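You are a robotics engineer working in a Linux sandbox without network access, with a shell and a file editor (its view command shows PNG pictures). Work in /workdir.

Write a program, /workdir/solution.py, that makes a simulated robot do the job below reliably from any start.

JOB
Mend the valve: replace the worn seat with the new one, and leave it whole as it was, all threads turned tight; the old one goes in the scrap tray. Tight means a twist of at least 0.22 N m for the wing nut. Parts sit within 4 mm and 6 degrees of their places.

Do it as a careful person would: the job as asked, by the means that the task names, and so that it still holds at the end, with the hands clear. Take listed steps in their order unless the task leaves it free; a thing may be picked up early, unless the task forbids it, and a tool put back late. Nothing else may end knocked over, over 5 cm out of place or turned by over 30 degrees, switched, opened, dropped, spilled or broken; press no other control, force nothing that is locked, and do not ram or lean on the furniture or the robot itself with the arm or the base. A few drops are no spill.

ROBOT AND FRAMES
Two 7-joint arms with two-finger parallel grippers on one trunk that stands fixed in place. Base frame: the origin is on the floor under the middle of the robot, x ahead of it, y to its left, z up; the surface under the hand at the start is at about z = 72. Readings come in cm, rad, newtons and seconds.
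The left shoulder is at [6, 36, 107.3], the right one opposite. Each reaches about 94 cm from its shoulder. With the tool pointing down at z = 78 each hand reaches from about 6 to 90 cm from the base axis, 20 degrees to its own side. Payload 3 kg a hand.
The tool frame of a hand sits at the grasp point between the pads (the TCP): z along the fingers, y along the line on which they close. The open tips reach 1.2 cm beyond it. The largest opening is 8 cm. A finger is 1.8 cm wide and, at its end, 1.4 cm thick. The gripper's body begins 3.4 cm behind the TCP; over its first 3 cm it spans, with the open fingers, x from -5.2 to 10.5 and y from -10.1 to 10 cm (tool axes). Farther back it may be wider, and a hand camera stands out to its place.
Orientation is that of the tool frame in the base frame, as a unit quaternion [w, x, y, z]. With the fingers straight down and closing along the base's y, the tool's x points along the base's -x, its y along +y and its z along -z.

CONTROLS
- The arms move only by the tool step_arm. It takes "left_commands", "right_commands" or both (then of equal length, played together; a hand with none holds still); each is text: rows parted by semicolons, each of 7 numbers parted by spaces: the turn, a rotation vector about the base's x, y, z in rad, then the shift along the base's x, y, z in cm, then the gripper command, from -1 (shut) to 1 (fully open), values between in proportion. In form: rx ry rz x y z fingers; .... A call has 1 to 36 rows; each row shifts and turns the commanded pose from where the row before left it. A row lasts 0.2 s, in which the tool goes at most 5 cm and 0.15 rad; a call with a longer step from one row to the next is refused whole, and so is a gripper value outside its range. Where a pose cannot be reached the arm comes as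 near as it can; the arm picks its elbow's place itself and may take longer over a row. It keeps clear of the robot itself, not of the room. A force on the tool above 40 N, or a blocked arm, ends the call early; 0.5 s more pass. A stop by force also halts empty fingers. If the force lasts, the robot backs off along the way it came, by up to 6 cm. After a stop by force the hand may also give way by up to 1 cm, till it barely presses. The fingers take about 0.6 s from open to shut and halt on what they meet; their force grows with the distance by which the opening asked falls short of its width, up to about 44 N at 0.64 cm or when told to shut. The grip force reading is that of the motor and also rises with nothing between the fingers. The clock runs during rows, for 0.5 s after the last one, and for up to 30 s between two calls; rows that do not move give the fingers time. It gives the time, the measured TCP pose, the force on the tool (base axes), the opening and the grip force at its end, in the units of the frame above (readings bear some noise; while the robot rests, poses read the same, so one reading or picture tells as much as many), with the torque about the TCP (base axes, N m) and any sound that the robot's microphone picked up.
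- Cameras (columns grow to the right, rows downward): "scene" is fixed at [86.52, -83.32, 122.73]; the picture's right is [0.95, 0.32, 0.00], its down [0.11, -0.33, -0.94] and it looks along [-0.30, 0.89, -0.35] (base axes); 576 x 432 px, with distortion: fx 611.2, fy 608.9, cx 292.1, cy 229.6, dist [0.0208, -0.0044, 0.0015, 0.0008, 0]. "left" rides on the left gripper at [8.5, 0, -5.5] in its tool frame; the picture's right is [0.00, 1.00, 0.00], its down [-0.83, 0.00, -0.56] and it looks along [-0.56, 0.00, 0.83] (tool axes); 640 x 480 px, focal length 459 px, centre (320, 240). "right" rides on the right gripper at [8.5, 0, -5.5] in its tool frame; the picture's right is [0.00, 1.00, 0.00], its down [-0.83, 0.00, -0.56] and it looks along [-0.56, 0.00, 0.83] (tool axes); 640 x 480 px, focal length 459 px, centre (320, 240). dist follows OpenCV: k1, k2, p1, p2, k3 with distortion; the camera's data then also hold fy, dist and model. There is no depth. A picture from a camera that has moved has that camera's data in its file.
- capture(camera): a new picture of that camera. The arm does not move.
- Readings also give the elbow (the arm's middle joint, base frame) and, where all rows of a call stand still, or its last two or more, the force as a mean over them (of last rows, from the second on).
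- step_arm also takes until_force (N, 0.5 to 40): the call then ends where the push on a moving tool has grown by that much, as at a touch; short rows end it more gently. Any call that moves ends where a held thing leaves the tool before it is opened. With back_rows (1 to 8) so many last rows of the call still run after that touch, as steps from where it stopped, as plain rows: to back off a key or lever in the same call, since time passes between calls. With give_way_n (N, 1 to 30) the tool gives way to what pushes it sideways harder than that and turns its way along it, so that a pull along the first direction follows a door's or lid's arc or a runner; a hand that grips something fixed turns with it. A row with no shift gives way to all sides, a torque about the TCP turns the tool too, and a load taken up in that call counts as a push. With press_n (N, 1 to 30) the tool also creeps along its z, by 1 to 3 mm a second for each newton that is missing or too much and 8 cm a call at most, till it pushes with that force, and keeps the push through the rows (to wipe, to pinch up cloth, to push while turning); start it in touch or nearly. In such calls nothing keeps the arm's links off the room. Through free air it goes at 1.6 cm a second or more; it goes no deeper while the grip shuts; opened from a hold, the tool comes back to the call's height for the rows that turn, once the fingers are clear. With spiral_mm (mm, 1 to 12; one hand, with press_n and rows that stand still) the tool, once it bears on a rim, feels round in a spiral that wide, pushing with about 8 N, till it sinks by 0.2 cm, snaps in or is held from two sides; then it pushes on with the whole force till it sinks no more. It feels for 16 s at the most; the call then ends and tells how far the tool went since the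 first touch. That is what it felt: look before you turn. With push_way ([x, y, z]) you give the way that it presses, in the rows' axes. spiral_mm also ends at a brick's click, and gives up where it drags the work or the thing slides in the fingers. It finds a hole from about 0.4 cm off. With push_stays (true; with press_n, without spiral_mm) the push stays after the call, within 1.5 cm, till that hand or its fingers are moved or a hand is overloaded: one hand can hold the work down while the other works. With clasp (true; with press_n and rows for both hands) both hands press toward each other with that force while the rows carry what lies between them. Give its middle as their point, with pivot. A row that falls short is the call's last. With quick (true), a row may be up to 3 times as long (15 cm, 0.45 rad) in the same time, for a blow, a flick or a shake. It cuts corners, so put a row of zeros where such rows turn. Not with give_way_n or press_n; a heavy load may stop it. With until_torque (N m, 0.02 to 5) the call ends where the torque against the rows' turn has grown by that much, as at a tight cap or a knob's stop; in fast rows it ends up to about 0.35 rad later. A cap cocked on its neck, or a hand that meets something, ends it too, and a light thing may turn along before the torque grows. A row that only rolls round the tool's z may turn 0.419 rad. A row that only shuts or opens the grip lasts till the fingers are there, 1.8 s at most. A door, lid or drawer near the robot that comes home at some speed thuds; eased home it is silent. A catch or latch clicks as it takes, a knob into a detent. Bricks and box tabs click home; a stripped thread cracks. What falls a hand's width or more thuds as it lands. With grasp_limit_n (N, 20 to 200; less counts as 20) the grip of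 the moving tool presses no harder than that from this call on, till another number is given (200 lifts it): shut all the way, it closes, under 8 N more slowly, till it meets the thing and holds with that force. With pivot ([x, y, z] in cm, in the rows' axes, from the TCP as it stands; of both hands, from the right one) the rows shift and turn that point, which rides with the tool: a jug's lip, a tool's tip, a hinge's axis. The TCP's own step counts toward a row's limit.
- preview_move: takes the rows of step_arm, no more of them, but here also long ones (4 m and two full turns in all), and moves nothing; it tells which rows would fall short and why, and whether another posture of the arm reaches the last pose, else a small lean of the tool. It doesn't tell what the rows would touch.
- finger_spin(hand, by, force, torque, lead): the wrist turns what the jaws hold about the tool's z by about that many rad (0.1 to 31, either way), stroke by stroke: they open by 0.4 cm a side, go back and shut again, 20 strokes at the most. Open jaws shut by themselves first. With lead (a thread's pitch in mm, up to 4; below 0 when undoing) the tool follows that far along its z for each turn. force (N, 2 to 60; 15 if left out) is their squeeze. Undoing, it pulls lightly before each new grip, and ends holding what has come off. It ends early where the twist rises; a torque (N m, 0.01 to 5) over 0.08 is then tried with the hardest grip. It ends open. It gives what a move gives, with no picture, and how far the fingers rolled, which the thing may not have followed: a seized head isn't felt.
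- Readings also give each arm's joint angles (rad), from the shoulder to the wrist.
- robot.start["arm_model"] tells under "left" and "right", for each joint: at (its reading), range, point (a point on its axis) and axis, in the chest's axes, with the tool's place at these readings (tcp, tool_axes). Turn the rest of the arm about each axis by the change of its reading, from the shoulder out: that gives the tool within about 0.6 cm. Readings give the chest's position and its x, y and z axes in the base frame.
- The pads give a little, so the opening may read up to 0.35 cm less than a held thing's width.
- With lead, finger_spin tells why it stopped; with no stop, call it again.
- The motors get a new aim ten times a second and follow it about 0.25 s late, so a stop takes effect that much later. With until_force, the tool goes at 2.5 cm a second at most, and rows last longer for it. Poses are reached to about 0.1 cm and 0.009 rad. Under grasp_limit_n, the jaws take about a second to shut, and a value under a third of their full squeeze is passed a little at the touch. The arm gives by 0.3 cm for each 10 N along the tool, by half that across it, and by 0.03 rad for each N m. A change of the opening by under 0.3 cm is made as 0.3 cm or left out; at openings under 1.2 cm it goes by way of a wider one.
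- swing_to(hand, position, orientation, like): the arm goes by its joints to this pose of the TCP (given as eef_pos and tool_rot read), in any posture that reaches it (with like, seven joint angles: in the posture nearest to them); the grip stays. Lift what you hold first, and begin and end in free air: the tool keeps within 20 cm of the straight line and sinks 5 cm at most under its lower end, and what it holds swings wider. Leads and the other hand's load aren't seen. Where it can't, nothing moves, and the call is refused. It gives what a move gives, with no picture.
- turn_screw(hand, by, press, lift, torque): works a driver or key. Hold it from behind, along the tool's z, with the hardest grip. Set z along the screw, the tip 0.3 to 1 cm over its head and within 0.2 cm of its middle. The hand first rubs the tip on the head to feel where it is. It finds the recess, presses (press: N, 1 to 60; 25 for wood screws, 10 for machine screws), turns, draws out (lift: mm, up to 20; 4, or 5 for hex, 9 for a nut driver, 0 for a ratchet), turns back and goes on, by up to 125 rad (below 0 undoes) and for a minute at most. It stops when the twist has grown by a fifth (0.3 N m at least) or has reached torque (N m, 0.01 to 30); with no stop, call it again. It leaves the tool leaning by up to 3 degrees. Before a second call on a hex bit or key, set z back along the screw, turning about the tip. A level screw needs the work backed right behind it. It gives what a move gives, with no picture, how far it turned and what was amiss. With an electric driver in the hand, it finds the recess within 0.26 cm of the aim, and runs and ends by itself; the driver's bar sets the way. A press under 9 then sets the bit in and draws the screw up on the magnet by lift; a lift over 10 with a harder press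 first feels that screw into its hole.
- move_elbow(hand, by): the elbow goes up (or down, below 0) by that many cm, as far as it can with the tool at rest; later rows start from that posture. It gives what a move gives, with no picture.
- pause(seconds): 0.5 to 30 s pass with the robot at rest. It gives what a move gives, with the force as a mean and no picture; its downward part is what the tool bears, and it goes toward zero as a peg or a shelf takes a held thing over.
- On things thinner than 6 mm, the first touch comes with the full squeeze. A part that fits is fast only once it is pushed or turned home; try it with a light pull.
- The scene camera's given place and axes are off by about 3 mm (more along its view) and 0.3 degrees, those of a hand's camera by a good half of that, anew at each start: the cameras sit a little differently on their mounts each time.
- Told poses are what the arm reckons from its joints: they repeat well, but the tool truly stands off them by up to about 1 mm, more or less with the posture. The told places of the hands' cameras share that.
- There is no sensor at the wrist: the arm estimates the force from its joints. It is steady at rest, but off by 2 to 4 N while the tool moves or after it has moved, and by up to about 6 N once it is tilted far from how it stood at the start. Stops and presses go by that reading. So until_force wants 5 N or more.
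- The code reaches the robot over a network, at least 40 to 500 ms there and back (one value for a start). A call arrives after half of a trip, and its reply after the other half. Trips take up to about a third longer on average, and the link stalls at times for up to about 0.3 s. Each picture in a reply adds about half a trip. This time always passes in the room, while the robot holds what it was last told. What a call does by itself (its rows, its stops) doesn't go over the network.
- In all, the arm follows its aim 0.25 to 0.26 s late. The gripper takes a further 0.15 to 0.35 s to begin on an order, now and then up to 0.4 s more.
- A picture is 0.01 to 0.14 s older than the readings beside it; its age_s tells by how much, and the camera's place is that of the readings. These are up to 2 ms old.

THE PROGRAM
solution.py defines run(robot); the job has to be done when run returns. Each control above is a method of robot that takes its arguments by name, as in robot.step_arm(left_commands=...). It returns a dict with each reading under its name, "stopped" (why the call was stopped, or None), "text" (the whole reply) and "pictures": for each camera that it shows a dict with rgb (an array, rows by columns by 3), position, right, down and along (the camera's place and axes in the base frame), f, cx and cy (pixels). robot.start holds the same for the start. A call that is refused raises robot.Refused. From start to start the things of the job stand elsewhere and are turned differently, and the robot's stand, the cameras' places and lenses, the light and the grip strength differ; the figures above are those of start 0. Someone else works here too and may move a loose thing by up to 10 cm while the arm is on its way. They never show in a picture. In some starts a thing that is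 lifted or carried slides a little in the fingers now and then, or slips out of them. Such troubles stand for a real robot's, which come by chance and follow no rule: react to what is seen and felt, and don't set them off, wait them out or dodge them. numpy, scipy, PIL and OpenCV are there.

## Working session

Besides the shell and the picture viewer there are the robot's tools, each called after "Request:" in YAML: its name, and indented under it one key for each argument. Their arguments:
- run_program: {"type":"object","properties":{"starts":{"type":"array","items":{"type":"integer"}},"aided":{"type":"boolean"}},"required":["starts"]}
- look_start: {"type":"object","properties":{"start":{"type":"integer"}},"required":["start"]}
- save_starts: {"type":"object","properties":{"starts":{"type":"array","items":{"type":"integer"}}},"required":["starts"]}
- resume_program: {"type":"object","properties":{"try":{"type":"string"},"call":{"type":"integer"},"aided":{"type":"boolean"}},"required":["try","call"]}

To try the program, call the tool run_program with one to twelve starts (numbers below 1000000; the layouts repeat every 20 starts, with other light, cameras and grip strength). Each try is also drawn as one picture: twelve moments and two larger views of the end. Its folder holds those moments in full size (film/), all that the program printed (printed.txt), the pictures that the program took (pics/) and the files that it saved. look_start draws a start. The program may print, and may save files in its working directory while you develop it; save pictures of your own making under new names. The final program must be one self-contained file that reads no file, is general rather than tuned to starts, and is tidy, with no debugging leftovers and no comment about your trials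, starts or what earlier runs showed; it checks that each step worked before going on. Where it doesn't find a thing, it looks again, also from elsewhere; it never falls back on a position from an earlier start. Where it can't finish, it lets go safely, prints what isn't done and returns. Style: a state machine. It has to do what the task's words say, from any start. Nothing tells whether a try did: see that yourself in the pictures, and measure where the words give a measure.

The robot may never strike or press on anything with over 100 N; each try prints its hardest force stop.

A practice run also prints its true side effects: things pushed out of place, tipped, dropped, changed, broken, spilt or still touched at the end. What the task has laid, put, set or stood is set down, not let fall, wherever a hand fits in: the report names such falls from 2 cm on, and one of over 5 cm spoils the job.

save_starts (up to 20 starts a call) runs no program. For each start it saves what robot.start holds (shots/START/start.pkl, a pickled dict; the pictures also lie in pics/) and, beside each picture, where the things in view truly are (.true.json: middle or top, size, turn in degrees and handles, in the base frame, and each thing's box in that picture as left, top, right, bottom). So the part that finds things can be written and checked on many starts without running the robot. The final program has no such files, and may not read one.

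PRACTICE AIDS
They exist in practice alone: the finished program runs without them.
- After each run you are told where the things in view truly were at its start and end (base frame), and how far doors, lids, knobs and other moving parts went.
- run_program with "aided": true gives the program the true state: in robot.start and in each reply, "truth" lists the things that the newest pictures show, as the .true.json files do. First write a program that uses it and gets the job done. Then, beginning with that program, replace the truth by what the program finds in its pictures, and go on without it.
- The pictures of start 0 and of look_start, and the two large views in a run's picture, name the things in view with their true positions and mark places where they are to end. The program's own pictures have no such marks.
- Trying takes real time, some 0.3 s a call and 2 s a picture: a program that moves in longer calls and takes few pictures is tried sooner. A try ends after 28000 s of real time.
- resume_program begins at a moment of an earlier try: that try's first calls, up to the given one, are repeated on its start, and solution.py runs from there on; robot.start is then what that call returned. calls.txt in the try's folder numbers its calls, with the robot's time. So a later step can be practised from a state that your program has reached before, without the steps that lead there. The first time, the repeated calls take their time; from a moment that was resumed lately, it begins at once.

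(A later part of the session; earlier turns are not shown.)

View /workdir/runs/024_start9/film.png

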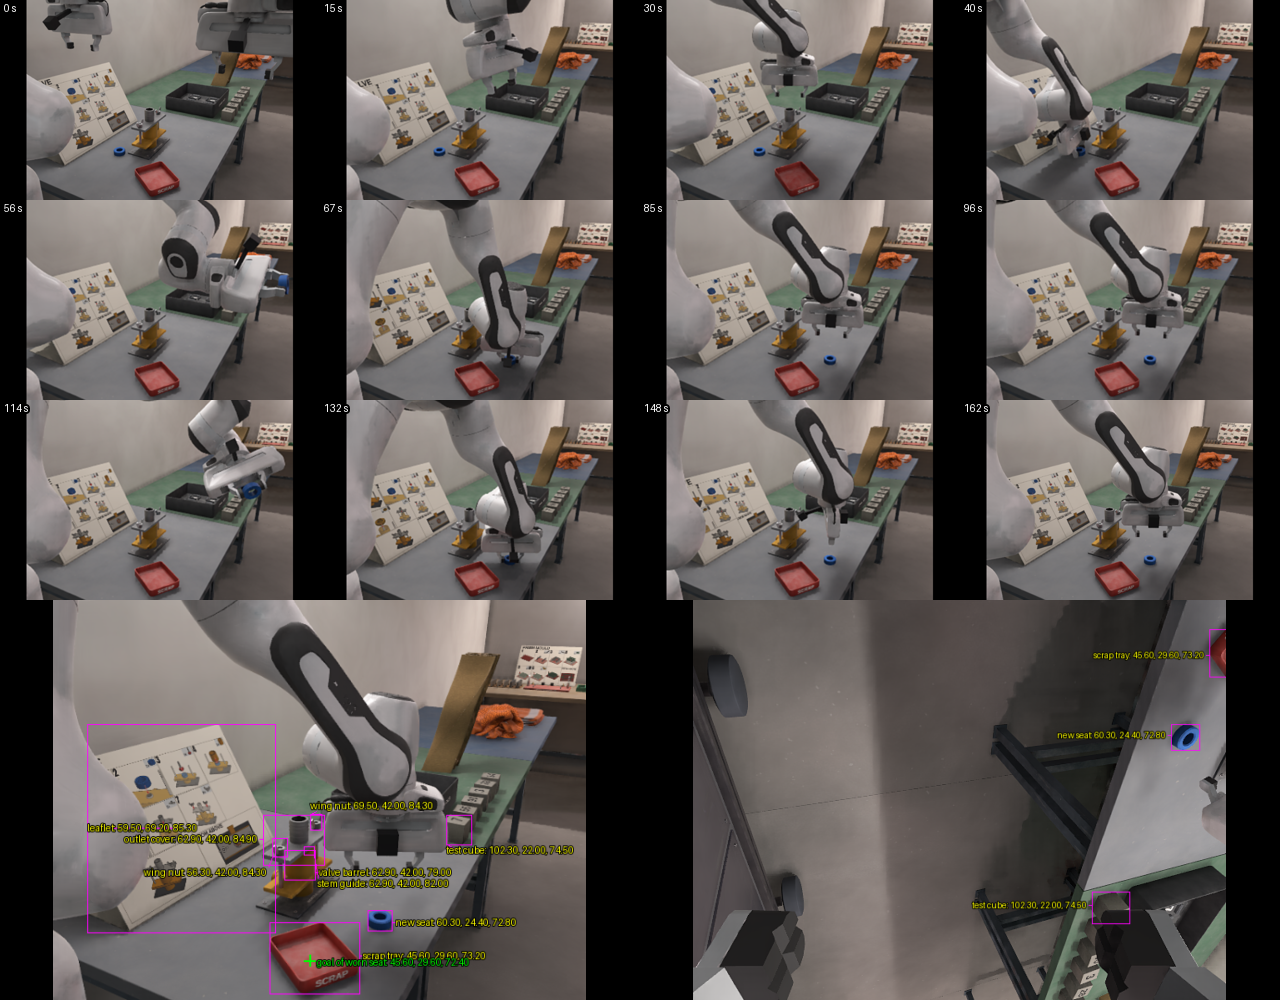

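```bash
cd /workdir && wc -l src/*.py && cat build.sh && cat src/00_head.py src/10_shape.py src/20_parts.py
```

```text
   97 src/00_head.py
  152 src/10_shape.py
  193 src/20_parts.py
  341 src/30_vision.py
  204 src/40_hand.py
  260 src/50_bench.py
  799 src/60_job.py
 2046 total
#!/bin/bash
# build.sh [final] | [extra python line ...]
cd /workdir
if [ "$1" = final ]; then cat src/*.py > solution.py; else cat src/*.py dev/trace.py > solution.py; for l in "$@"; do echo "$l" >> solution.py; done; fi
python3 -c "import ast;ast.parse(open('solution.py').read())" && wc -l solution.py
"""Mend the valve: take it apart, scrap the worn seat, fit the new one, and build it up again.

Every part is known by its shape. Its pose, on the bench, on the valve or in the fingers, comes
from fitting the outline of that shape to the edges in the hand camera's pictures.
Lengths are in cm, angles in rad, forces in N.
"""
import collections
import contextlib
import itertools
import math

import cv2
import numpy as np
from scipy import ndimage
from scipy.spatial.transform import Rotation

PI = math.pi
LENGTHWAYS, SIDEWAYS, UP = np.eye(3)


# ---------------------------------------------------------------------------------- geometry

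def vec(*values):
    return np.array(values, float)


def turn(rotvec):
    return Rotation.from_rotvec(rotvec).as_matrix()


def rotvec(matrix):
    return Rotation.from_matrix(matrix).as_rotvec()


def unit(v):
    return v / np.maximum(np.linalg.norm(v, axis=-1, keepdims=True), 1e-9)


def wrap(angle, period=2 * PI):
    return (angle + period / 2) % period - period / 2


def bearing(v):
    return math.atan2(v[1], v[0])


def level(angle):
    return vec(math.cos(angle), math.sin(angle), 0.0)


def ring(count):
    """So many level unit vectors, evenly spread."""
    return np.array([level(2 * PI * k / count) for k in range(count)])


def apart(a, b):
    """Distance between two points as seen from above."""
    return math.hypot(a[0] - b[0], a[1] - b[1])


class Pose:
    """A rigid placement: calling it maps local points outward, back() maps them inward."""

    def __init__(self, p=(0, 0, 0), R=None):
        self.p = np.array(p, float)
        self.R = np.eye(3) if R is None else R

    @staticmethod
    def upright(p, yaw=0.0):
        return Pose(p, turn(UP * yaw))

    def __call__(self, points):
        return np.asarray(points, float) @ self.R.T + self.p

    def back(self, points):
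        return (np.asarray(points, float) - self.p) @ self.R

    def __mul__(self, other):
        return Pose(self(other.p), self.R @ other.R)

    def inverse(self):
        return Pose(-self.p @ self.R, self.R.T)

    def shifted(self, by):
        return Pose(self.p + by, self.R)

    def turned(self, by, about):
        R = turn(by)
        return Pose(about + R @ (self.p - about), R @ self.R)

    @property
    def yaw(self):
        return bearing(self.R[:, 0])

    @property
    def tilt(self):
        return math.acos(np.clip(self.R[2, 2], -1, 1))


# ------------------------------------------------------------------------------------ shapes

GREY, ORANGE, RED, BLUE, ANY = range(5)


class Shape:
    """Solids (upright tubes and convex blocks) that hide things, edges that show, and painted skin points.

    period is the turn about z after which it looks the same, 0 if it is round; cue is its telltale paint;
    tumbles are the tilts at which it comes to rest when it topples, and rolls the turns about z that go with them.
    """

    SKIN = 0.04

    def __init__(self, gap, period=0.0, cue=GREY, tumbles=(), rolls=(0.0,)):
        self.gap, self.period, self.cue, self.paint = gap, period, cue, cue
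        self.tumbles, self.rolls = tumbles, rolls
        self.tubes, self.blocks = [], []
        self.points, self.tangents, self.facings, self.skin = np.zeros((4, 0, 3))
        self.bulges, self.paints = np.zeros(0), np.zeros(0, int)

    @property
    def radius(self):
        return np.hypot(*self.skin[:, :2].T).max()

    @property
    def height(self):
        return self.skin[:, 2].max()

    @property
    def steady(self):
        """A lean from which it surely rocks back onto its foot."""
        return 0.8 * math.atan2(np.hypot(*self.skin[self.skin[:, 2] < 0.05, :2].T).max(), self.skin[:, 2].mean())

    def middle(self, pose):
        return pose((0, 0, self.height / 2))

    def lowest(self, pose):
        return pose(self.skin)[:, 2].min()

    def resting(self, R, point):
        """The pose, so turned, whose middle is over the point and whose lowest part is on the point's level."""
        pose = Pose(point, R)
        return pose.shifted(point - vec(*self.middle(pose)[:2], self.lowest(pose)))

    def _edge(self, points, tangents, bulge=0.0, facing=(0, 0, 0)):
        """With a bulge, the edge is the limb of a rod about the points; with facing, of a quarter rod."""
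        for b in (bulge, -bulge) if bulge else (0.0,):
            self.points = np.vstack([self.points, points])
            self.tangents = np.vstack([self.tangents, tangents])
            self.facings = np.vstack([self.facings, np.tile(unit(vec(*facing)), (len(points), 1))])
            self.bulges = np.append(self.bulges, np.full(len(points), b))

    def _coat(self, points):
        self.skin = np.vstack([self.skin, points])
        self.paints = np.append(self.paints, np.full(len(points), self.paint))

    def _between(self, a, b):
        return np.linspace(a, b, math.ceil(np.max(np.linalg.norm(np.atleast_2d(b - a), axis=1)) / (2.5 * self.gap)) + 1)

    def line(self, a, b, bulge=0.0, facing=(0, 0, 0)):
        a, b = vec(*a), vec(*b)
        n = max(1, round(np.linalg.norm(b - a) / self.gap))
        self._edge(a + np.outer((np.arange(n) + 0.5) / n, b - a), np.tile(unit(b - a), (n, 1)), bulge, facing)

    def circle(self, r, z, x=0.0, y=0.0):
        out = ring(max(12, round(2 * PI * r / self.gap)))
        self._edge(r * out + (x, y, z), np.cross(UP, out))

    def tube(self, r, z0, z1, bore=0.0, x=0.0, limbs=True):
        self.tubes.append((x, bore, r, z0, z1))
        if limbs:
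            self.line((x, 0, z0), (x, 0, z1), r)
        out = ring(max(6, round(2.5 * r / self.gap)))
        for z in self._between(z0, z1):
            self._coat(r * out + (x, 0, z))
        self._coat((r + bore) / 2 * out + (x, 0, z1))

    def prism(self, corners, through, edges=None):
        """A convex face swept along a vector; edges names the face's sides that show."""
        corners, through = np.array(corners, float), vec(*through)
        ends = np.roll(corners, -1, 0)
        normals = unit(np.cross(ends - corners, through))
        normals *= np.sign(np.sum(normals * (corners - corners.mean(0)), 1))[:, None]
        normals = np.vstack([normals, -unit(through), unit(through)])
        self.blocks.append((normals, np.sum(normals * np.vstack([corners, corners[0], corners[0] + through]), 1)))
        for i in range(len(corners)) if edges is None else edges:
            self.line(corners[i], ends[i])
            self.line(corners[i] + through, ends[i] + through)
        rim = np.vstack([self._between(a, b)[:-1] for a, b in zip(corners, ends)])
        self._coat(np.vstack(self._between(rim, rim + through)))
        if len(corners) == 4:
            self._coat(np.vstack(self._between(self._between(*corners[:2]), self._between(*corners[:1:-1]))) + through)

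    def box(self, x, y, z, edges=None):
        self.prism([(x[0], y[0], z[0]), (x[1], y[0], z[0]), (x[1], y[1], z[0]), (x[0], y[1], z[0])],
                   (0, 0, z[1] - z[0]), edges)

    def slab(self, x, y, z0, z1, r):
        """A plate of these half sizes whose edges are rounded by r."""
        self.box((0.3 * r - x, x - 0.3 * r), (0.3 * r - y, y - 0.3 * r), (z0 + 0.3 * r, z1 - 0.3 * r), ())
        for z, up in ((z0 + r, -1), (z1 - r, 1)):
            for s in (-1, 1):
                self.line((0.5 - x, s * (y - r), z), (x - 0.5, s * (y - r), z), r, (0, s, up))
                self.line((s * (x - r), 0.5 - y, z), (s * (x - r), y - 0.5, z), r, (s, 0, up))

    def stack(self, other, z):
        """Take in another shape, standing at this height."""
        self.tubes += [(x, bore, r, z0 + z, z1 + z) for x, bore, r, z0, z1 in other.tubes]
        self.blocks += [(normals, offsets + normals[:, 2] * z) for normals, offsets in other.blocks]
        for name in ("points", "skin", "tangents", "facings", "bulges", "paints"):
            more = getattr(other, name) + UP * z if name in ("points", "skin") else getattr(other, name)
            setattr(self, name, np.concatenate([getattr(self, name), more]))

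    def hides(self, points, eye):
        """Which points have a solid of this shape between them and the eye."""
        ray = eye - points
        ray[np.abs(ray) < 1e-9] = 1e-9
        hidden = np.zeros(len(points), bool)
        for normals, offsets in self.blocks:
            rate = ray @ normals.T
            t = (offsets - self.SKIN - points @ normals.T) / np.where(np.abs(rate) < 1e-9, 1e-9, rate)
            enter = np.where(rate <= -1e-9, t, 0).max(1).clip(0)
            hidden |= enter < np.where(rate > -1e-9, t, 1).min(1)
        flat = np.sum(ray[:, :2] ** 2, 1)
        for x, bore, r, z0, z1 in self.tubes:
            rel = points[:, :2] - (x, 0)
            mid = -np.sum(rel * ray[:, :2], 1) / flat
            miss = np.sum(rel ** 2, 1) - mid ** 2 * flat
            half = np.sqrt(np.maximum((r - self.SKIN) ** 2 - miss, 0) / flat)
            ta, tb = (z0 + self.SKIN - points[:, 2]) / ray[:, 2], (z1 - self.SKIN - points[:, 2]) / ray[:, 2]
            enter = np.maximum(np.minimum(ta, tb), mid - half).clip(0)
            leave = np.minimum(np.minimum(np.maximum(ta, tb), mid + half), 1)
            hit = enter < leave
            if bore:
                half = np.sqrt(np.maximum((bore + self.SKIN) ** 2 - miss, 0) / flat)
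                hit &= (enter < mid - half) | (leave > mid + half)
            hidden |= hit
        return hidden

    def outline(self, eye):
        """The edge points that can be seen from the eye, and their tangents. Foreshortened edges are thinned out."""
        side = np.cross(self.tangents, eye - self.points)
        sine = (self.bulges / np.maximum(np.linalg.norm(side, axis=1), 1e-6)).clip(-1, 1)[:, None]
        out = self.bulges[:, None] * (np.sqrt(1 - sine ** 2) * unit(side) + sine * np.cross(unit(side), self.tangents))
        points = self.points + out
        shown = np.sum((unit(out) - 0.7 * self.facings) * self.facings, 1) >= 0
        shown &= np.linalg.norm(side, axis=1) > np.linalg.norm(eye - points, axis=1) * (0.618 * np.arange(len(side)) % 0.8)
        shown &= ~self.hides(points, eye)
        return points[shown], self.tangents[shown]


# ------------------------------------------------------------------------------------- things

STUD, STUD_TOP = 6.6, 12.15
PITCH, THREAD = 0.125, 0.8
TRAY_FLOOR = 0.4


def body_shape():
    s = Shape(0.3, PI, ORANGE)
    s.slab(8.0, 3.1, 3.5, 4.5, 0.37)
    s.tube(2.6, 0.59, 3.5)
    s.circle(2.6, 0.59)
    s.paint = GREY
    s.slab(8.43, 4.43, 0, 0.59, 0.1)
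    for side in (-1, 1):
        s.tube(0.4, 4.5, STUD_TOP - 0.1, x=side * STUD)
        s.circle(0.3, STUD_TOP, side * STUD)
        s.circle(0.32, 0.69, side * 7.23, 3.3)
        s.circle(0.32, 0.69, side * 7.23, -3.3)
    s.paint = ANY
    s.box((-1.3, 1.3), (-5.2, 5.2), (0.8, 3.4), ())
    s.tube(1.0, 4.5, 4.8, limbs=False)
    s.circle(1.0, 4.5)
    return s


def seat_shape(paint):
    s = Shape(0.2, cue=paint)
    s.tube(2.1, 0, 1.4, 1.09)
    s.tube(1.9, 1.4, 1.6, 1.29, limbs=False)
    for r, z in ((2.1, 0.03), (2.1, 1.4), (1.9, 1.6), (1.29, 1.6), (1.09, 1.4)):
        s.circle(r, z)
    return s


def flipped_seat_shape():
    s = Shape(0.2, cue=BLUE)
    s.tube(1.9, 0, 0.2, 1.29, limbs=False)
    s.tube(2.1, 0.2, 1.6, 1.09)
    for r, z in ((2.1, 0.2), (2.1, 1.6), (1.09, 1.6)):
        s.circle(r, z)
    return s


def poppet_shape():
    s = Shape(0.2, cue=RED, tumbles=(1.8, 0.85))
    s.tube(1.7, 0.8, 1.41)
    s.paint = GREY
    s.tube(1.0, 0, 0.8)
    s.tube(0.6, 1.75, 6.0)
    s.tube(0.4, 1.41, 6.4, limbs=False)
    for r, z in ((1.7, 0.8), (1.7, 1.41), (0.6, 1.75), (0.4, 6.4)):
        s.circle(r, z)
    return s


def barrel_shape():
    s = Shape(0.25, cue=ORANGE, tumbles=(PI / 2,))
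    s.tube(2.8, 0, 5, 2.37)
    for r, z in ((2.8, 0), (2.8, 5), (2.37, 5)):
        s.circle(r, z)
    return s


def guide_shape(flipped=False):
    s = Shape(0.25, PI / 2, ORANGE)
    for out in ring(4):
        for side in (-0.15, 0.15):
            s.line(*(r * out + side * np.cross(UP, out) + (1.6 if flipped else 1.3) * UP for r in (1.1, 1.6)))
    for r, bore, *ends in ((2.15, 1.61, 0, 0.5), (2.8, 1.61, 0.5, 1.3), (1.1, 0.76, 0.5, 2.1)):
        s.tube(r, *sorted(2.1 - z if flipped else z for z in ends), bore, limbs=r == 2.8)
    for r, z in (((2.8, 0.8), (2.8, 1.6), (2.15, 2.1), (1.61, 2.1), (1.1, 1.6), (0.76, 1.6)) if flipped else
                 ((2.8, 0.5), (2.8, 1.3), (1.61, 1.3), (1.1, 2.1), (0.76, 2.1))):
        s.circle(r, z)
    return s


def cover_shape():
    s = Shape(0.3, PI)
    s.box((-8, 8), (-2.8, 2.8), (0, 0.8))
    s.tube(1.75, 0.8, 2.8, 1.34)
    s.tube(1.81, 2.8, 5.0, 1.34)
    s.tube(1.7, 5.0, 5.2, 1.34, limbs=False)
    for r, z, x in ((1.75, 0.8, 0), (1.7, 5.2, 0), (1.34, 5.2, 0), (0.56, 0.8, STUD), (0.56, 0.8, -STUD)):
        s.circle(r, z, x)
    return s


def nut_shape():
    s = Shape(0.15, PI, tumbles=(PI / 2,), rolls=(-0.31, 0.31))
    s.tube(0.9, 0, 1.27, 0.45)
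    for r, z in ((0.9, 0), (0.9, 1.27), (0.45, 1.27)):
        s.circle(r, z)
    wing = ((0.8, 0.39), (1.32, 0.39), (2.19, 1.73), (1.85, 2.55), (1.63, 2.55), (0.74, 1.32))
    for side in (-1, 1):
        s.prism([(side * x, -0.15, z) for x, z in wing], (0, 0.3, 0), range(5))
    return s


def tray_shape():
    s = Shape(0.4, PI, RED)
    s.box((-4.6, 4.6), (-5.6, 5.6), (0, TRAY_FLOOR), ())
    for k in (-1, 1):
        s.box((-4.2, 4.2), (k * 5.7, k * 6.0), (0, 2.5), ())
        s.box((k * 4.7, k * 5.0), (-5.2, 5.2), (0, 2.5), ())
        for inset, z in ((0, 0.1), (0, 2.45), (0.3, 2.45)):
            s.line((-3.9, k * (6 - inset), z), (3.9, k * (6 - inset), z))
            s.line((k * (5 - inset), -4.9, z), (k * (5 - inset), 4.9, z))
    return s


def leaflet_shape():
    """A board that leans back; the origin is the middle of its foot."""
    s = Shape(0.7, 2 * PI, ANY)

    def at(x, up):
        return x, 0.5 * up, 0.15 + 0.866 * up

    s.prism([at(x, up) + vec(0, 0.26, -0.15) for x, up in ((-21, 0), (21, 0), (21, 30), (-21, 30))], (0, -0.26, 0.15))
    s.prism([(-21, 0.3, 0), (-21, 19.3, 0), (-21, 15.3, 25.9)], (42, 0, 0), ())
    for x0, x1, low, high in ((-20.2, 20.2, 0.9, 9.65), (-20.2, 0, 18.4, 27.2), (4.5, 16.1, 1.25, 7.3)):
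        for a, b in (((x0, low), (x1, low)), ((x0, high), (x1, high)), ((x0, low), (x0, high)), ((x1, low), (x1, high))):
            s.line(at(*a), at(*b))
    s.line(at(0, 0.9), at(0, 18.4))
    return s


def finger_shape(width):
    s = Shape(1.0)
    for side in (-1, 1):
        profile = ((0.05, 1.3), (1.5, 1.3), (2.8, -2), (2.8, -6), (0.05, -6))
        s.prism([(-1.1, side * (width / 2 + y), z) for y, z in profile], (2.2, 0, 0), ())
    return s


class Thing:
    """Something on the bench. Once it is missed, its pose is None and last_seen tells where it was."""

    def __init__(self, name, shape):
        self.name, self.shape = name, shape
        self.pose = self.last_seen = None

    def miss(self):
        self.pose, self.last_seen = None, self.pose or self.last_seen


class Way(collections.namedtuple("Way", "grip width jaw play", defaults=(None, 0.4))):
    """A way to take a part: the height of the grip over its foot, the width that the pads meet there, the line on
    which the jaws close (None: any across its axis), and by how much they may be off that line."""


class Part(Thing):
    """A loose part. home is its foot in the valve's frame. Its place is "valve", "bench", "tray", "hand",
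    or "askew", which is anywhere and anyhow else.

    Only the first of the ways to take it serves to fit it. If it can land upside down, it has a second shape for that.
    """

    def __init__(self, name, shapes, home, *ways):
        super().__init__(name, shapes[0])
        self.shapes, self.home, self.ways = shapes, Pose(home), ways
        self.place, self.misses, self.shoves, self.dropped = "valve", 0, 0, False
        self.take_by(ways[0])

    def take_by(self, way):
        self.grip, self.width, self.jaw, self.play = way
        self.opening = way.width + 1.4 + 4 * (way.play - 0.4)
        self.makeshift = way is not self.ways[0]

    @property
    def fallen(self):
        return self.pose.tilt > 0.7

    @property
    def flipped(self):
        return self.shape is not self.shapes[0]

    def other_way_up(self):
        """Go over to the other shape, with the pose that leaves the part where it is."""
        self.shape = self.shapes[not self.flipped]
        self.pose = self.pose * Pose(UP * self.shape.height, turn(LENGTHWAYS * PI))


class Nut(Part):
    """travel is how far it stands over the cover and twist what it was last turned tight with.
    On its stud, its stage is "running", "down" or "tight"."""

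    def __init__(self, name, side):
        super().__init__(name, [nut_shape()], (side * STUD, 0, 11.1),
                         Way(1.45, 1.7, SIDEWAYS), Way(1.73, 4.05), Way(0.75, 1.5, UP), Way(0.9, 1.5, UP, 1.0))
        self.travel, self.twist, self.stage = 0.0, 0.0, "tight"
```

```bash
cd /workdir && cat src/30_vision.py
```

```text
# ------------------------------------------------------------------------------------ vision

CAMERA_DOUBT = vec(0.2, 0.2, 0.3, 0.004, 0.004, 0.004)
ON_BENCH = vec(0.4, 0.4, 0.05, 0.0, 0.0, 0.15)
ON_VALVE = vec(0.2, 0.2, 0.04, 0.03, 0.03, 0.05)
IN_FINGERS = vec(0.3, 0.1, 0.3, 0.04, 0.12, 0.2)
ASKEW = vec(0.5, 0.5, 0.5, 0.2, 0.2, 0.2)
FAR = (10, 10, 7, 7, 5, 5, 3, 2, 2)


def sample(image, px):
    """Image values at pixel positions of any array shape."""
    flat = np.asarray(px, np.float32).reshape(-1, 2)
    padded = np.zeros((len(flat) // 1000 + 1, 1000, 2), np.float32)
    padded.reshape(-1, 2)[:len(flat)] = flat
    values = cv2.remap(image, padded, None, cv2.INTER_LINEAR, borderMode=cv2.BORDER_REPLICATE)
    return values.reshape((-1,) + image.shape[2:])[:len(flat)].reshape(px.shape[:-1] + image.shape[2:])


def paint_maps(image):
    """How much each pixel looks like each paint, once the picture's colour cast is taken out."""
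    image = image + 6
    some = image[::6, ::6].reshape(-1, 3)
    pale = some.min(1) / some.max(1)
    white = np.median(unit(some[pale >= np.median(pale)]), 0)
    hue, strength, _ = cv2.split(cv2.cvtColor((image / white).astype(np.float32), cv2.COLOR_RGB2HSV))
    maps = [np.clip((0.55 - strength) / 0.2, 0, 1)]
    for middle, span, least in ((38, 19, 0.35), (358, 18, 0.2), (215, 28, 0.3)):
        maps.append(np.clip((strength - least) / 0.15, 0, 1) * (np.abs(wrap(hue - middle, 360)) < span))
    return np.dstack(maps).astype(np.float32)


class Shot:
    """One picture with its camera. A hand camera's told place is corrected by the hand's calibration."""

    def __init__(self, picture, hand=None):
        self.told = Pose(picture["position"], Rotation.from_matrix(
            np.column_stack([picture["right"], picture["down"], picture["along"]])).as_matrix())
        self.focal = vec(picture["f"], picture.get("fy", picture["f"]))
        self.centre = vec(picture["cx"], picture["cy"]) - 0.5
        self.dist = picture.get("dist")
        self.hand = hand
        self.fingers = [(finger_shape(hand.width), hand.pose)] if hand else []
        self.image = cv2.GaussianBlur(np.asarray(picture["rgb"], np.float32), (0, 0), 0.8)
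        self.size = vec(*self.image.shape[1::-1])
        self.paints = paint_maps(self.image)
        self.gain = 1 / (cv2.GaussianBlur(self.image.mean(2), (0, 0), 4) + 0.3 * self.image.mean())
        gx, gy = (cv2.Sobel(self.image, cv2.CV_32F, *d) / 8 * self.gain[..., None] for d in ((1, 0), (0, 1)))
        self.tensor = np.dstack([(gx * gx - gy * gy).mean(2), (2 * gx * gy).mean(2), (gx * gx + gy * gy).mean(2)])
        self.faint = max(0.012, 3.0 * math.sqrt(np.quantile(self.tensor[::4, ::4, 2], 0.35)))

    @property
    def camera(self):
        return self.told * self.hand.calibration if self.hand else self.told

    def project(self, points):
        q = self.camera.back(points)
        xy = q[..., :2] / np.maximum(q[..., 2:], 1e-3)
        if self.dist is not None:
            r2 = np.minimum(np.sum(xy ** 2, -1, keepdims=True), 2.0)
            xy = xy * (1 + self.dist[0] * r2 + self.dist[1] * r2 ** 2)
        return np.clip(self.centre + self.focal * xy, -1e4, 1e4)

    def on_plane(self, px, z):
        """Where the rays of these pixels meet the level z."""
        camera = self.camera
        xy = (np.asarray(px, float) - self.centre) / self.focal
        ray = np.concatenate([xy, np.ones(xy.shape[:-1] + (1,))], -1) @ camera.R.T
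        return camera.p + ray * ((z - camera.p[2]) / np.minimum(ray[..., 2:], -1e-3))

    def inside(self, px, margin=4):
        return np.all((px > margin) & (px < self.size - 1 - margin), -1)

    def sees(self, points, others=()):
        """Which points lie in the picture with neither the fingers nor the other (shape, pose) pairs in front."""
        shown = self.inside(self.project(points))
        eye = self.camera.p
        for shape, pose in list(others) + self.fingers:
            if shown.any():
                shown[shown] = ~shape.hides(pose.back(points[shown]), pose.back(eye))
        return shown

    def outline(self, shape, pose, others=()):
        """The edge points in view, their pixels, their normals there, and the share of the outline that they are."""
        points, tangents = shape.outline(pose.back(self.camera.p))
        points, tangents = pose(points), tangents @ pose.R.T
        shown = self.sees(points, others)
        points, px = points[shown], self.project(points[shown])
        normals = unit(self.project(points + 0.01 * tangents[shown]) - px)[:, ::-1] * (1, -1)
        return points, px, normals, shown.sum() / max(len(shown), 1)

    def without(self, bodies):
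        """Blot out the edges that these (shape, pose) pairs account for."""
        known = np.zeros(self.tensor.shape[:2], np.uint8)
        for shape, pose in bodies:
            points, px, normals, _ = self.outline(shape, pose, bodies)
            halves = 0.6 * shape.gap * self.focal[0] / self.camera.back(points)[:, 2:] * normals[:, ::-1] * (1, -1)
            cv2.polylines(known, np.rint(np.stack([px - halves, px + halves], 1)).astype(np.int32), False, 1, 4)
        self.tensor[known > 0] = 0
        return self

    def skin(self, shape, pose, others=()):
        """Some skin points in view whose paint is known, and that paint."""
        chosen = np.flatnonzero(shape.paints != ANY)
        chosen = chosen[::len(chosen) // 200 + 1]
        points = pose(shape.skin[chosen])
        shown = self.sees(points, [(shape, pose)] + list(others))
        return points[shown], shape.paints[chosen[shown]]

    def agreement(self, px, normals, tensor=None):
        """0 to 1 for each pixel: how clearly an edge with that normal runs there."""
        t = sample(self.tensor if tensor is None else tensor, px)
        nx, ny = normals[..., 0], normals[..., 1]
        match = np.clip((t[..., 0] * (nx * nx - ny * ny) + t[..., 1] * 2 * nx * ny) / (t[..., 2] + 1e-9), 0, 1)
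        return match * match * match * t[..., 2] / (t[..., 2] + self.faint ** 2)

    def likeness(self, points, paints):
        """0 to 1: how well the colours at these points agree with the paint that agrees least."""
        seen = sample(self.paints, self.project(points))
        shares = [seen[..., paints == p, p].mean(-1) for p in np.unique(paints) if np.sum(paints == p) > 3]
        return np.clip(np.min(shares, 0) / 0.55, 0.1, 1) if shares else np.ones(points.shape[:-2])

    def nearest_edges(self, px, normals, reach):
        """Offset along each normal to the likeliest edge within reach, and a weight for it."""
        steps = np.arange(-reach - 1, reach + 1.01, 0.5)
        line = px[:, None] + steps[:, None] * normals[:, None]
        beside = (normals[:, ::-1] * (1.2, -1.2))[:, None]
        profile = sum(sample(self.image, line + k * beside) for k in (-1, 0, 1)) / 3
        slope = np.sqrt(np.mean((profile[:, 2:] - profile[:, :-2]) ** 2, -1)) * sample(self.gain, px)[:, None]
        before, here, after = slope[:, :-2], slope[:, 1:-1], slope[:, 2:]
        steps = steps[2:-2]
        merit = np.sqrt(here) * np.exp(-0.9 * (steps / reach) ** 2) * ((here >= before) & (here > after))
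        best = np.arange(len(px)), merit.argmax(1)
        before, here, after = before[best], here[best], after[best]
        offset = steps[best[1]] + 0.25 * np.clip((after - before) / np.maximum(2 * here - before - after, 1e-9), -1, 1)
        return offset, (merit[best] > 0) * here ** 2 / (here ** 2 + (2 * self.faint) ** 2)


class Fit:
    """A pose, and how well the pictures bear it out (0 to 1)."""

    def __init__(self, pose=None, score=0.0):
        self.pose, self.score = pose, score


def best_of(fits):
    return max(fits, key=lambda fit: fit.score, default=Fit())


def buried(shape, pose, others):
    """Whether much of the shape would be inside the other bodies."""
    points = pose(shape.skin[::len(shape.skin) // 60 + 1])
    return np.any([other.hides(at.back(points), at.back(points + 0.001)) for other, at in others], 0).mean() > 0.4


def judge(shots, shape, pose, others=()):
    if buried(shape, pose, others):
        return Fit(pose)
    total = count = in_view = 0.0
    for shot in shots:
        _, px, normals, share = shot.outline(shape, pose, others)
        marks = np.max([shot.agreement(px + k * normals, normals) for k in (-0.7, 0, 0.7)], 0)
        total += marks.sum() * shot.likeness(*shot.skin(shape, pose, others))
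        count += len(px)
        in_view += share
    return Fit(pose, total / (count + 5) * min(1.0, in_view / 0.4))


def refine(shots, shape, pose, spread, others=(), axes=np.eye(3), about=None, reaches=(5, 3, 2, 2), hand=None):
    """Fit the pose of a shape to the edges in the shots.

    spread is the doubt in shift and turn along the given axes. With a hand, the mounting
    error of its camera is fitted along with the pose.
    """
    about = pose.back(pose.p if about is None else about)
    spread = np.maximum(np.concatenate([spread, CAMERA_DOUBT * (hand is not None)]), 1e-6)
    total = np.zeros(12)
    if hand:
        total[6:] = np.concatenate([hand.calibration.p, rotvec(hand.calibration.R)])
    for reach in reaches:
        centre = pose(about)
        rows, offsets, weights = [], [], []
        for shot in shots:
            points, px, normals, _ = shot.outline(shape, pose, others)
            offset, weight = shot.nearest_edges(px, normals, reach)
            camera = shot.camera
            q = camera.back(points)
            n = normals * shot.focal / q[:, 2:]
            local = np.column_stack([n, -np.sum(n * q[:, :2], 1) / q[:, 2]])
            pull = local @ camera.R.T
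            rows.append(np.hstack([pull @ axes, np.cross(points - centre, pull) @ axes, -local, -np.cross(q, local)]))
            offsets.append(offset)
            weights.append(weight)
        rows, offsets, weights = np.vstack(rows), np.concatenate(offsets), np.concatenate(weights)
        step = np.zeros(12)
        for scale in (reach / 2, reach / 3, reach / 4, reach / 4):
            w = 0.15 * weights / (1 + ((offsets - rows @ step) / scale) ** 2)
            step = np.linalg.solve(rows.T @ (rows * w[:, None]) + np.diag(spread ** -2),
                                   rows.T @ (w * offsets) - total / spread ** 2)
        total += step
        pose = pose.turned(axes @ step[3:6], centre).shifted(axes @ step[:3])
        if hand:
            hand.calibration = hand.calibration * Pose(step[6:9], turn(step[9:]))
    return judge(shots, shape, pose, others)


def grid(step, *spans):
    """Shifts that fill the room from minus to plus each of the spans."""
    shifts = np.zeros((1, 3))
    for span in spans:
        shares = np.linspace(-1, 1, 2 * max(1, round(np.linalg.norm(span) / step)) + 1)
        shifts = (shifts[:, None] + np.outer(shares, span)).reshape(-1, 3)
    return shifts


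def square(step, half):
    return grid(step, vec(half, 0, 0), vec(0, half, 0))


def sweep(shots, shape, poses, shifts, step, others=(), keep=3):
    """The few best of these poses, each tried at all the shifts: first by a few edge points, then by many."""
    blurs = [0.45 * step * shot.focal[0] / np.linalg.norm(poses[0].p - shot.camera.p) for shot in shots]
    tensors = [cv2.GaussianBlur(shot.tensor, (0, 0), min(blur, 6.0)) for shot, blur in zip(shots, blurs)]
    fits = []
    for pose in poses:
        outlines = [shot.outline(shape, pose, others) for shot in shots]
        share = min(outline[3] for outline in outlines)
        if share < 0.15:
            continue
        left = shifts
        for count, survivors in ((16, min(len(shifts) // 20, 1500)), (120, 40))[len(shifts) * len(poses) < 100000:]:
            marks = np.zeros(len(left))
            for shot, tensor, (points, _, normals, _) in zip(shots, tensors, outlines):
                every = len(points) // count + 1
                px = shot.project(points[::every] + left[:, None])
                marks += (shot.agreement(px, normals[::every], tensor) * shot.inside(px, 1)).mean(1)
            top = np.argsort(-marks)[:survivors]
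            left, marks = left[top], marks[top] * min(1.0, share / 0.4)
        skin, paints = shots[0].skin(shape, pose, others)
        marks *= shots[0].likeness(skin + left[:, None], paints)
        for _ in range(2):
            best = marks.argmax()
            fits.append(Fit(pose.shifted(left[best]), marks[best]))
            marks[np.linalg.norm(left - left[best], axis=1) < 2 * step] = 0
    return [fit.pose for fit in sorted(fits, key=lambda fit: -fit.score)[:keep]]


def turns_of(shape, pose, step):
    """The pose turned about the vertical, in steps that move the shape's rim by about twice so much."""
    period, radius = (shape.period, shape.radius) if pose.tilt < 0.2 else (2 * PI, max(shape.radius, shape.height / 2))
    count = max(1, round(period * radius / (2 * step)))
    return [pose.turned(UP * k * period / count, shape.middle(pose)) for k in range(count)]


def toppled(shape, point, step):
    """All the poses in which the shape may lie at this point."""
    slants = [turn((tilt, 0, 0)) @ turn(UP * roll) for tilt in shape.tumbles for roll in shape.rolls]
    return [pose for R in slants for pose in turns_of(shape, shape.resting(R, point), step)]


def clues(shot, shape, near, within, others, most):
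    """Places on the level of near where the picture shows the shape's paint or, if it is grey, any edges."""
    mask = shot.tensor[..., 2] > (2 * shot.faint) ** 2 if shape.cue == GREY else shot.paints[..., shape.cue] > 0.5
    px = np.argwhere(mask[::2, ::2])[:, ::-1] * 2
    px = px[shot.sees(shot.on_plane(px, near[2]), others)]
    points = shot.on_plane(px, near[2] + shape.skin[shape.paints == shape.cue, 2].mean())
    points = points[np.hypot(*(points - near)[:, :2].T) < within]
    for _ in range(most):
        if len(points) < 12:
            return
        some = points[::len(points) // 300 + 1]
        close = np.linalg.norm(some[:, None] - some, axis=2) < 1.3 * shape.radius
        middle = some[close[close.sum(1).argmax()]].mean(0)
        yield vec(*middle[:2], near[2])
        points = points[np.linalg.norm(points - middle, axis=1) > 1.2 * shape.radius]


def search(shots, shape, near, within, others=(), enough=0.55, fallen=False):
    """The best fit of a shape that stands, or has fallen over, on the level of near and within so much of it."""
    step = 0.15 + 0.035 * shape.radius
    shifts = square(step, 1.0 + 0.6 * shape.radius + 1.5 * fallen)
    best = Fit()
    for shot in shots:
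        for place in clues(shot, shape, near, within, others, 10 if shape.cue == GREY else 4):
            poses = toppled(shape, place, step) if fallen else turns_of(shape, Pose(place), step)
            for pose in sweep([shot], shape, poses, shifts, step, others):
                fit = refine([shot], shape, pose, ASKEW * (1, 1, 0.1, 1, 1, 1) if fallen else ON_BENCH, others)
                fit.score *= min(1.0, 0.15 + shot.outline(shape, fit.pose, others)[3])
                best = best_of([best, fit])
            if best.score > enough:
                return best
    return best


def search_heap(shots, shape, near, height, others, enough):
    """The best fit, in pictures from several sides, of a shape that rests anyhow up to so high over near."""
    step = 0.24 + 0.015 * shape.radius
    shifts = grid(step, vec(5.5, 0, 0), vec(0, 5.5, 0), UP * height / 2)
    upright = turns_of(shape, near.shifted(UP * height / 2), step)
    upright = [pose for pose in upright if abs(wrap(pose.yaw - near.yaw, PI)) * shape.radius < 4]
    leaning = [[pose.turned(out * min(0.25, 0.85 / shape.radius) * k, pose.p) for pose in upright for out in ring(2 + 4 * k)]
               for k in (1, 2)]
    best = Fit()
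    for poses in (upright, leaning[0], toppled(shape, upright[0].p, step), leaning[1]):
        if poses and best.score < enough:
            best = best_of([best] + [refine(shots, shape, pose, ASKEW, others, reaches=FAR)
                                     for pose in sweep(shots, shape, poses, shifts, step, keep=8)])
    return best


def search_propped(shots, shape, near, others):
    """The best fit, in pictures from several sides, of a shape that rests on the level of near at any slant."""
    step = 0.24 + 0.015 * shape.radius
    slopes = np.arange(0, 1.3, 2.8 * step / shape.radius) if shape.period == PI else [0.0]
    rolls = np.arange(-PI * (shape.period == PI), PI, 2.4 * step / max(shape.skin[:, 1].max(), shape.height / 2))
    slants = [shape.resting(turn((0, slope, 0)) @ turn((roll, 0, 0)), near) for slope in slopes for roll in rolls]
    poses = [pose for slant in slants if 0.2 < slant.tilt < 2.0 or shape.radius < 4 for pose in turns_of(shape, slant, step)]
    return best_of(refine(shots, shape, pose, ASKEW, others, reaches=FAR)
                   for pose in sweep(shots, shape, poses, square(step, 6 + 0.4 * shape.radius), step, keep=30))


def search_leaflet(shots, shape, near, others):
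    """The best fit of the leaflet, whose foot is one of the long straight edges on the bench."""
    feet = []
    for shot in shots:
        lines = cv2.createLineSegmentDetector().detect(shot.image.mean(2).astype(np.uint8))[0]
        for px in [] if lines is None else lines.reshape(-1, 2, 2):
            a, b = shot.on_plane(px, near[2])
            if apart(a, b) > 5 and apart(*px) > 50 and apart((a + b) / 2, near) < 42:
                feet.append((apart(*px), shot, a, b))
    fits = []
    for _, shot, a, b in sorted(feet, key=lambda foot: -foot[0])[:40]:
        along = unit(b - a) * np.sign(np.cross(b - a, a - near)[2])
        if abs(np.cross(along, a - near)[2]) > 5:
            poses = [Pose.upright((a + b) / 2 + k * along, bearing(along)) for k in (-16, -8, 0, 8, 16)]
            for pose in sweep([shot], shape, poses, grid(0.4, 4 * along, 0.4 * np.cross(UP, along)), 0.4, others, keep=1):
                fits.append(refine([shot], shape, pose, ON_BENCH, others, reaches=(5, 3)))
    fits.sort(key=lambda fit: -fit.score)
    return best_of(refine(shots, shape, fit.pose, ON_BENCH, others) for fit in fits[:6])
```

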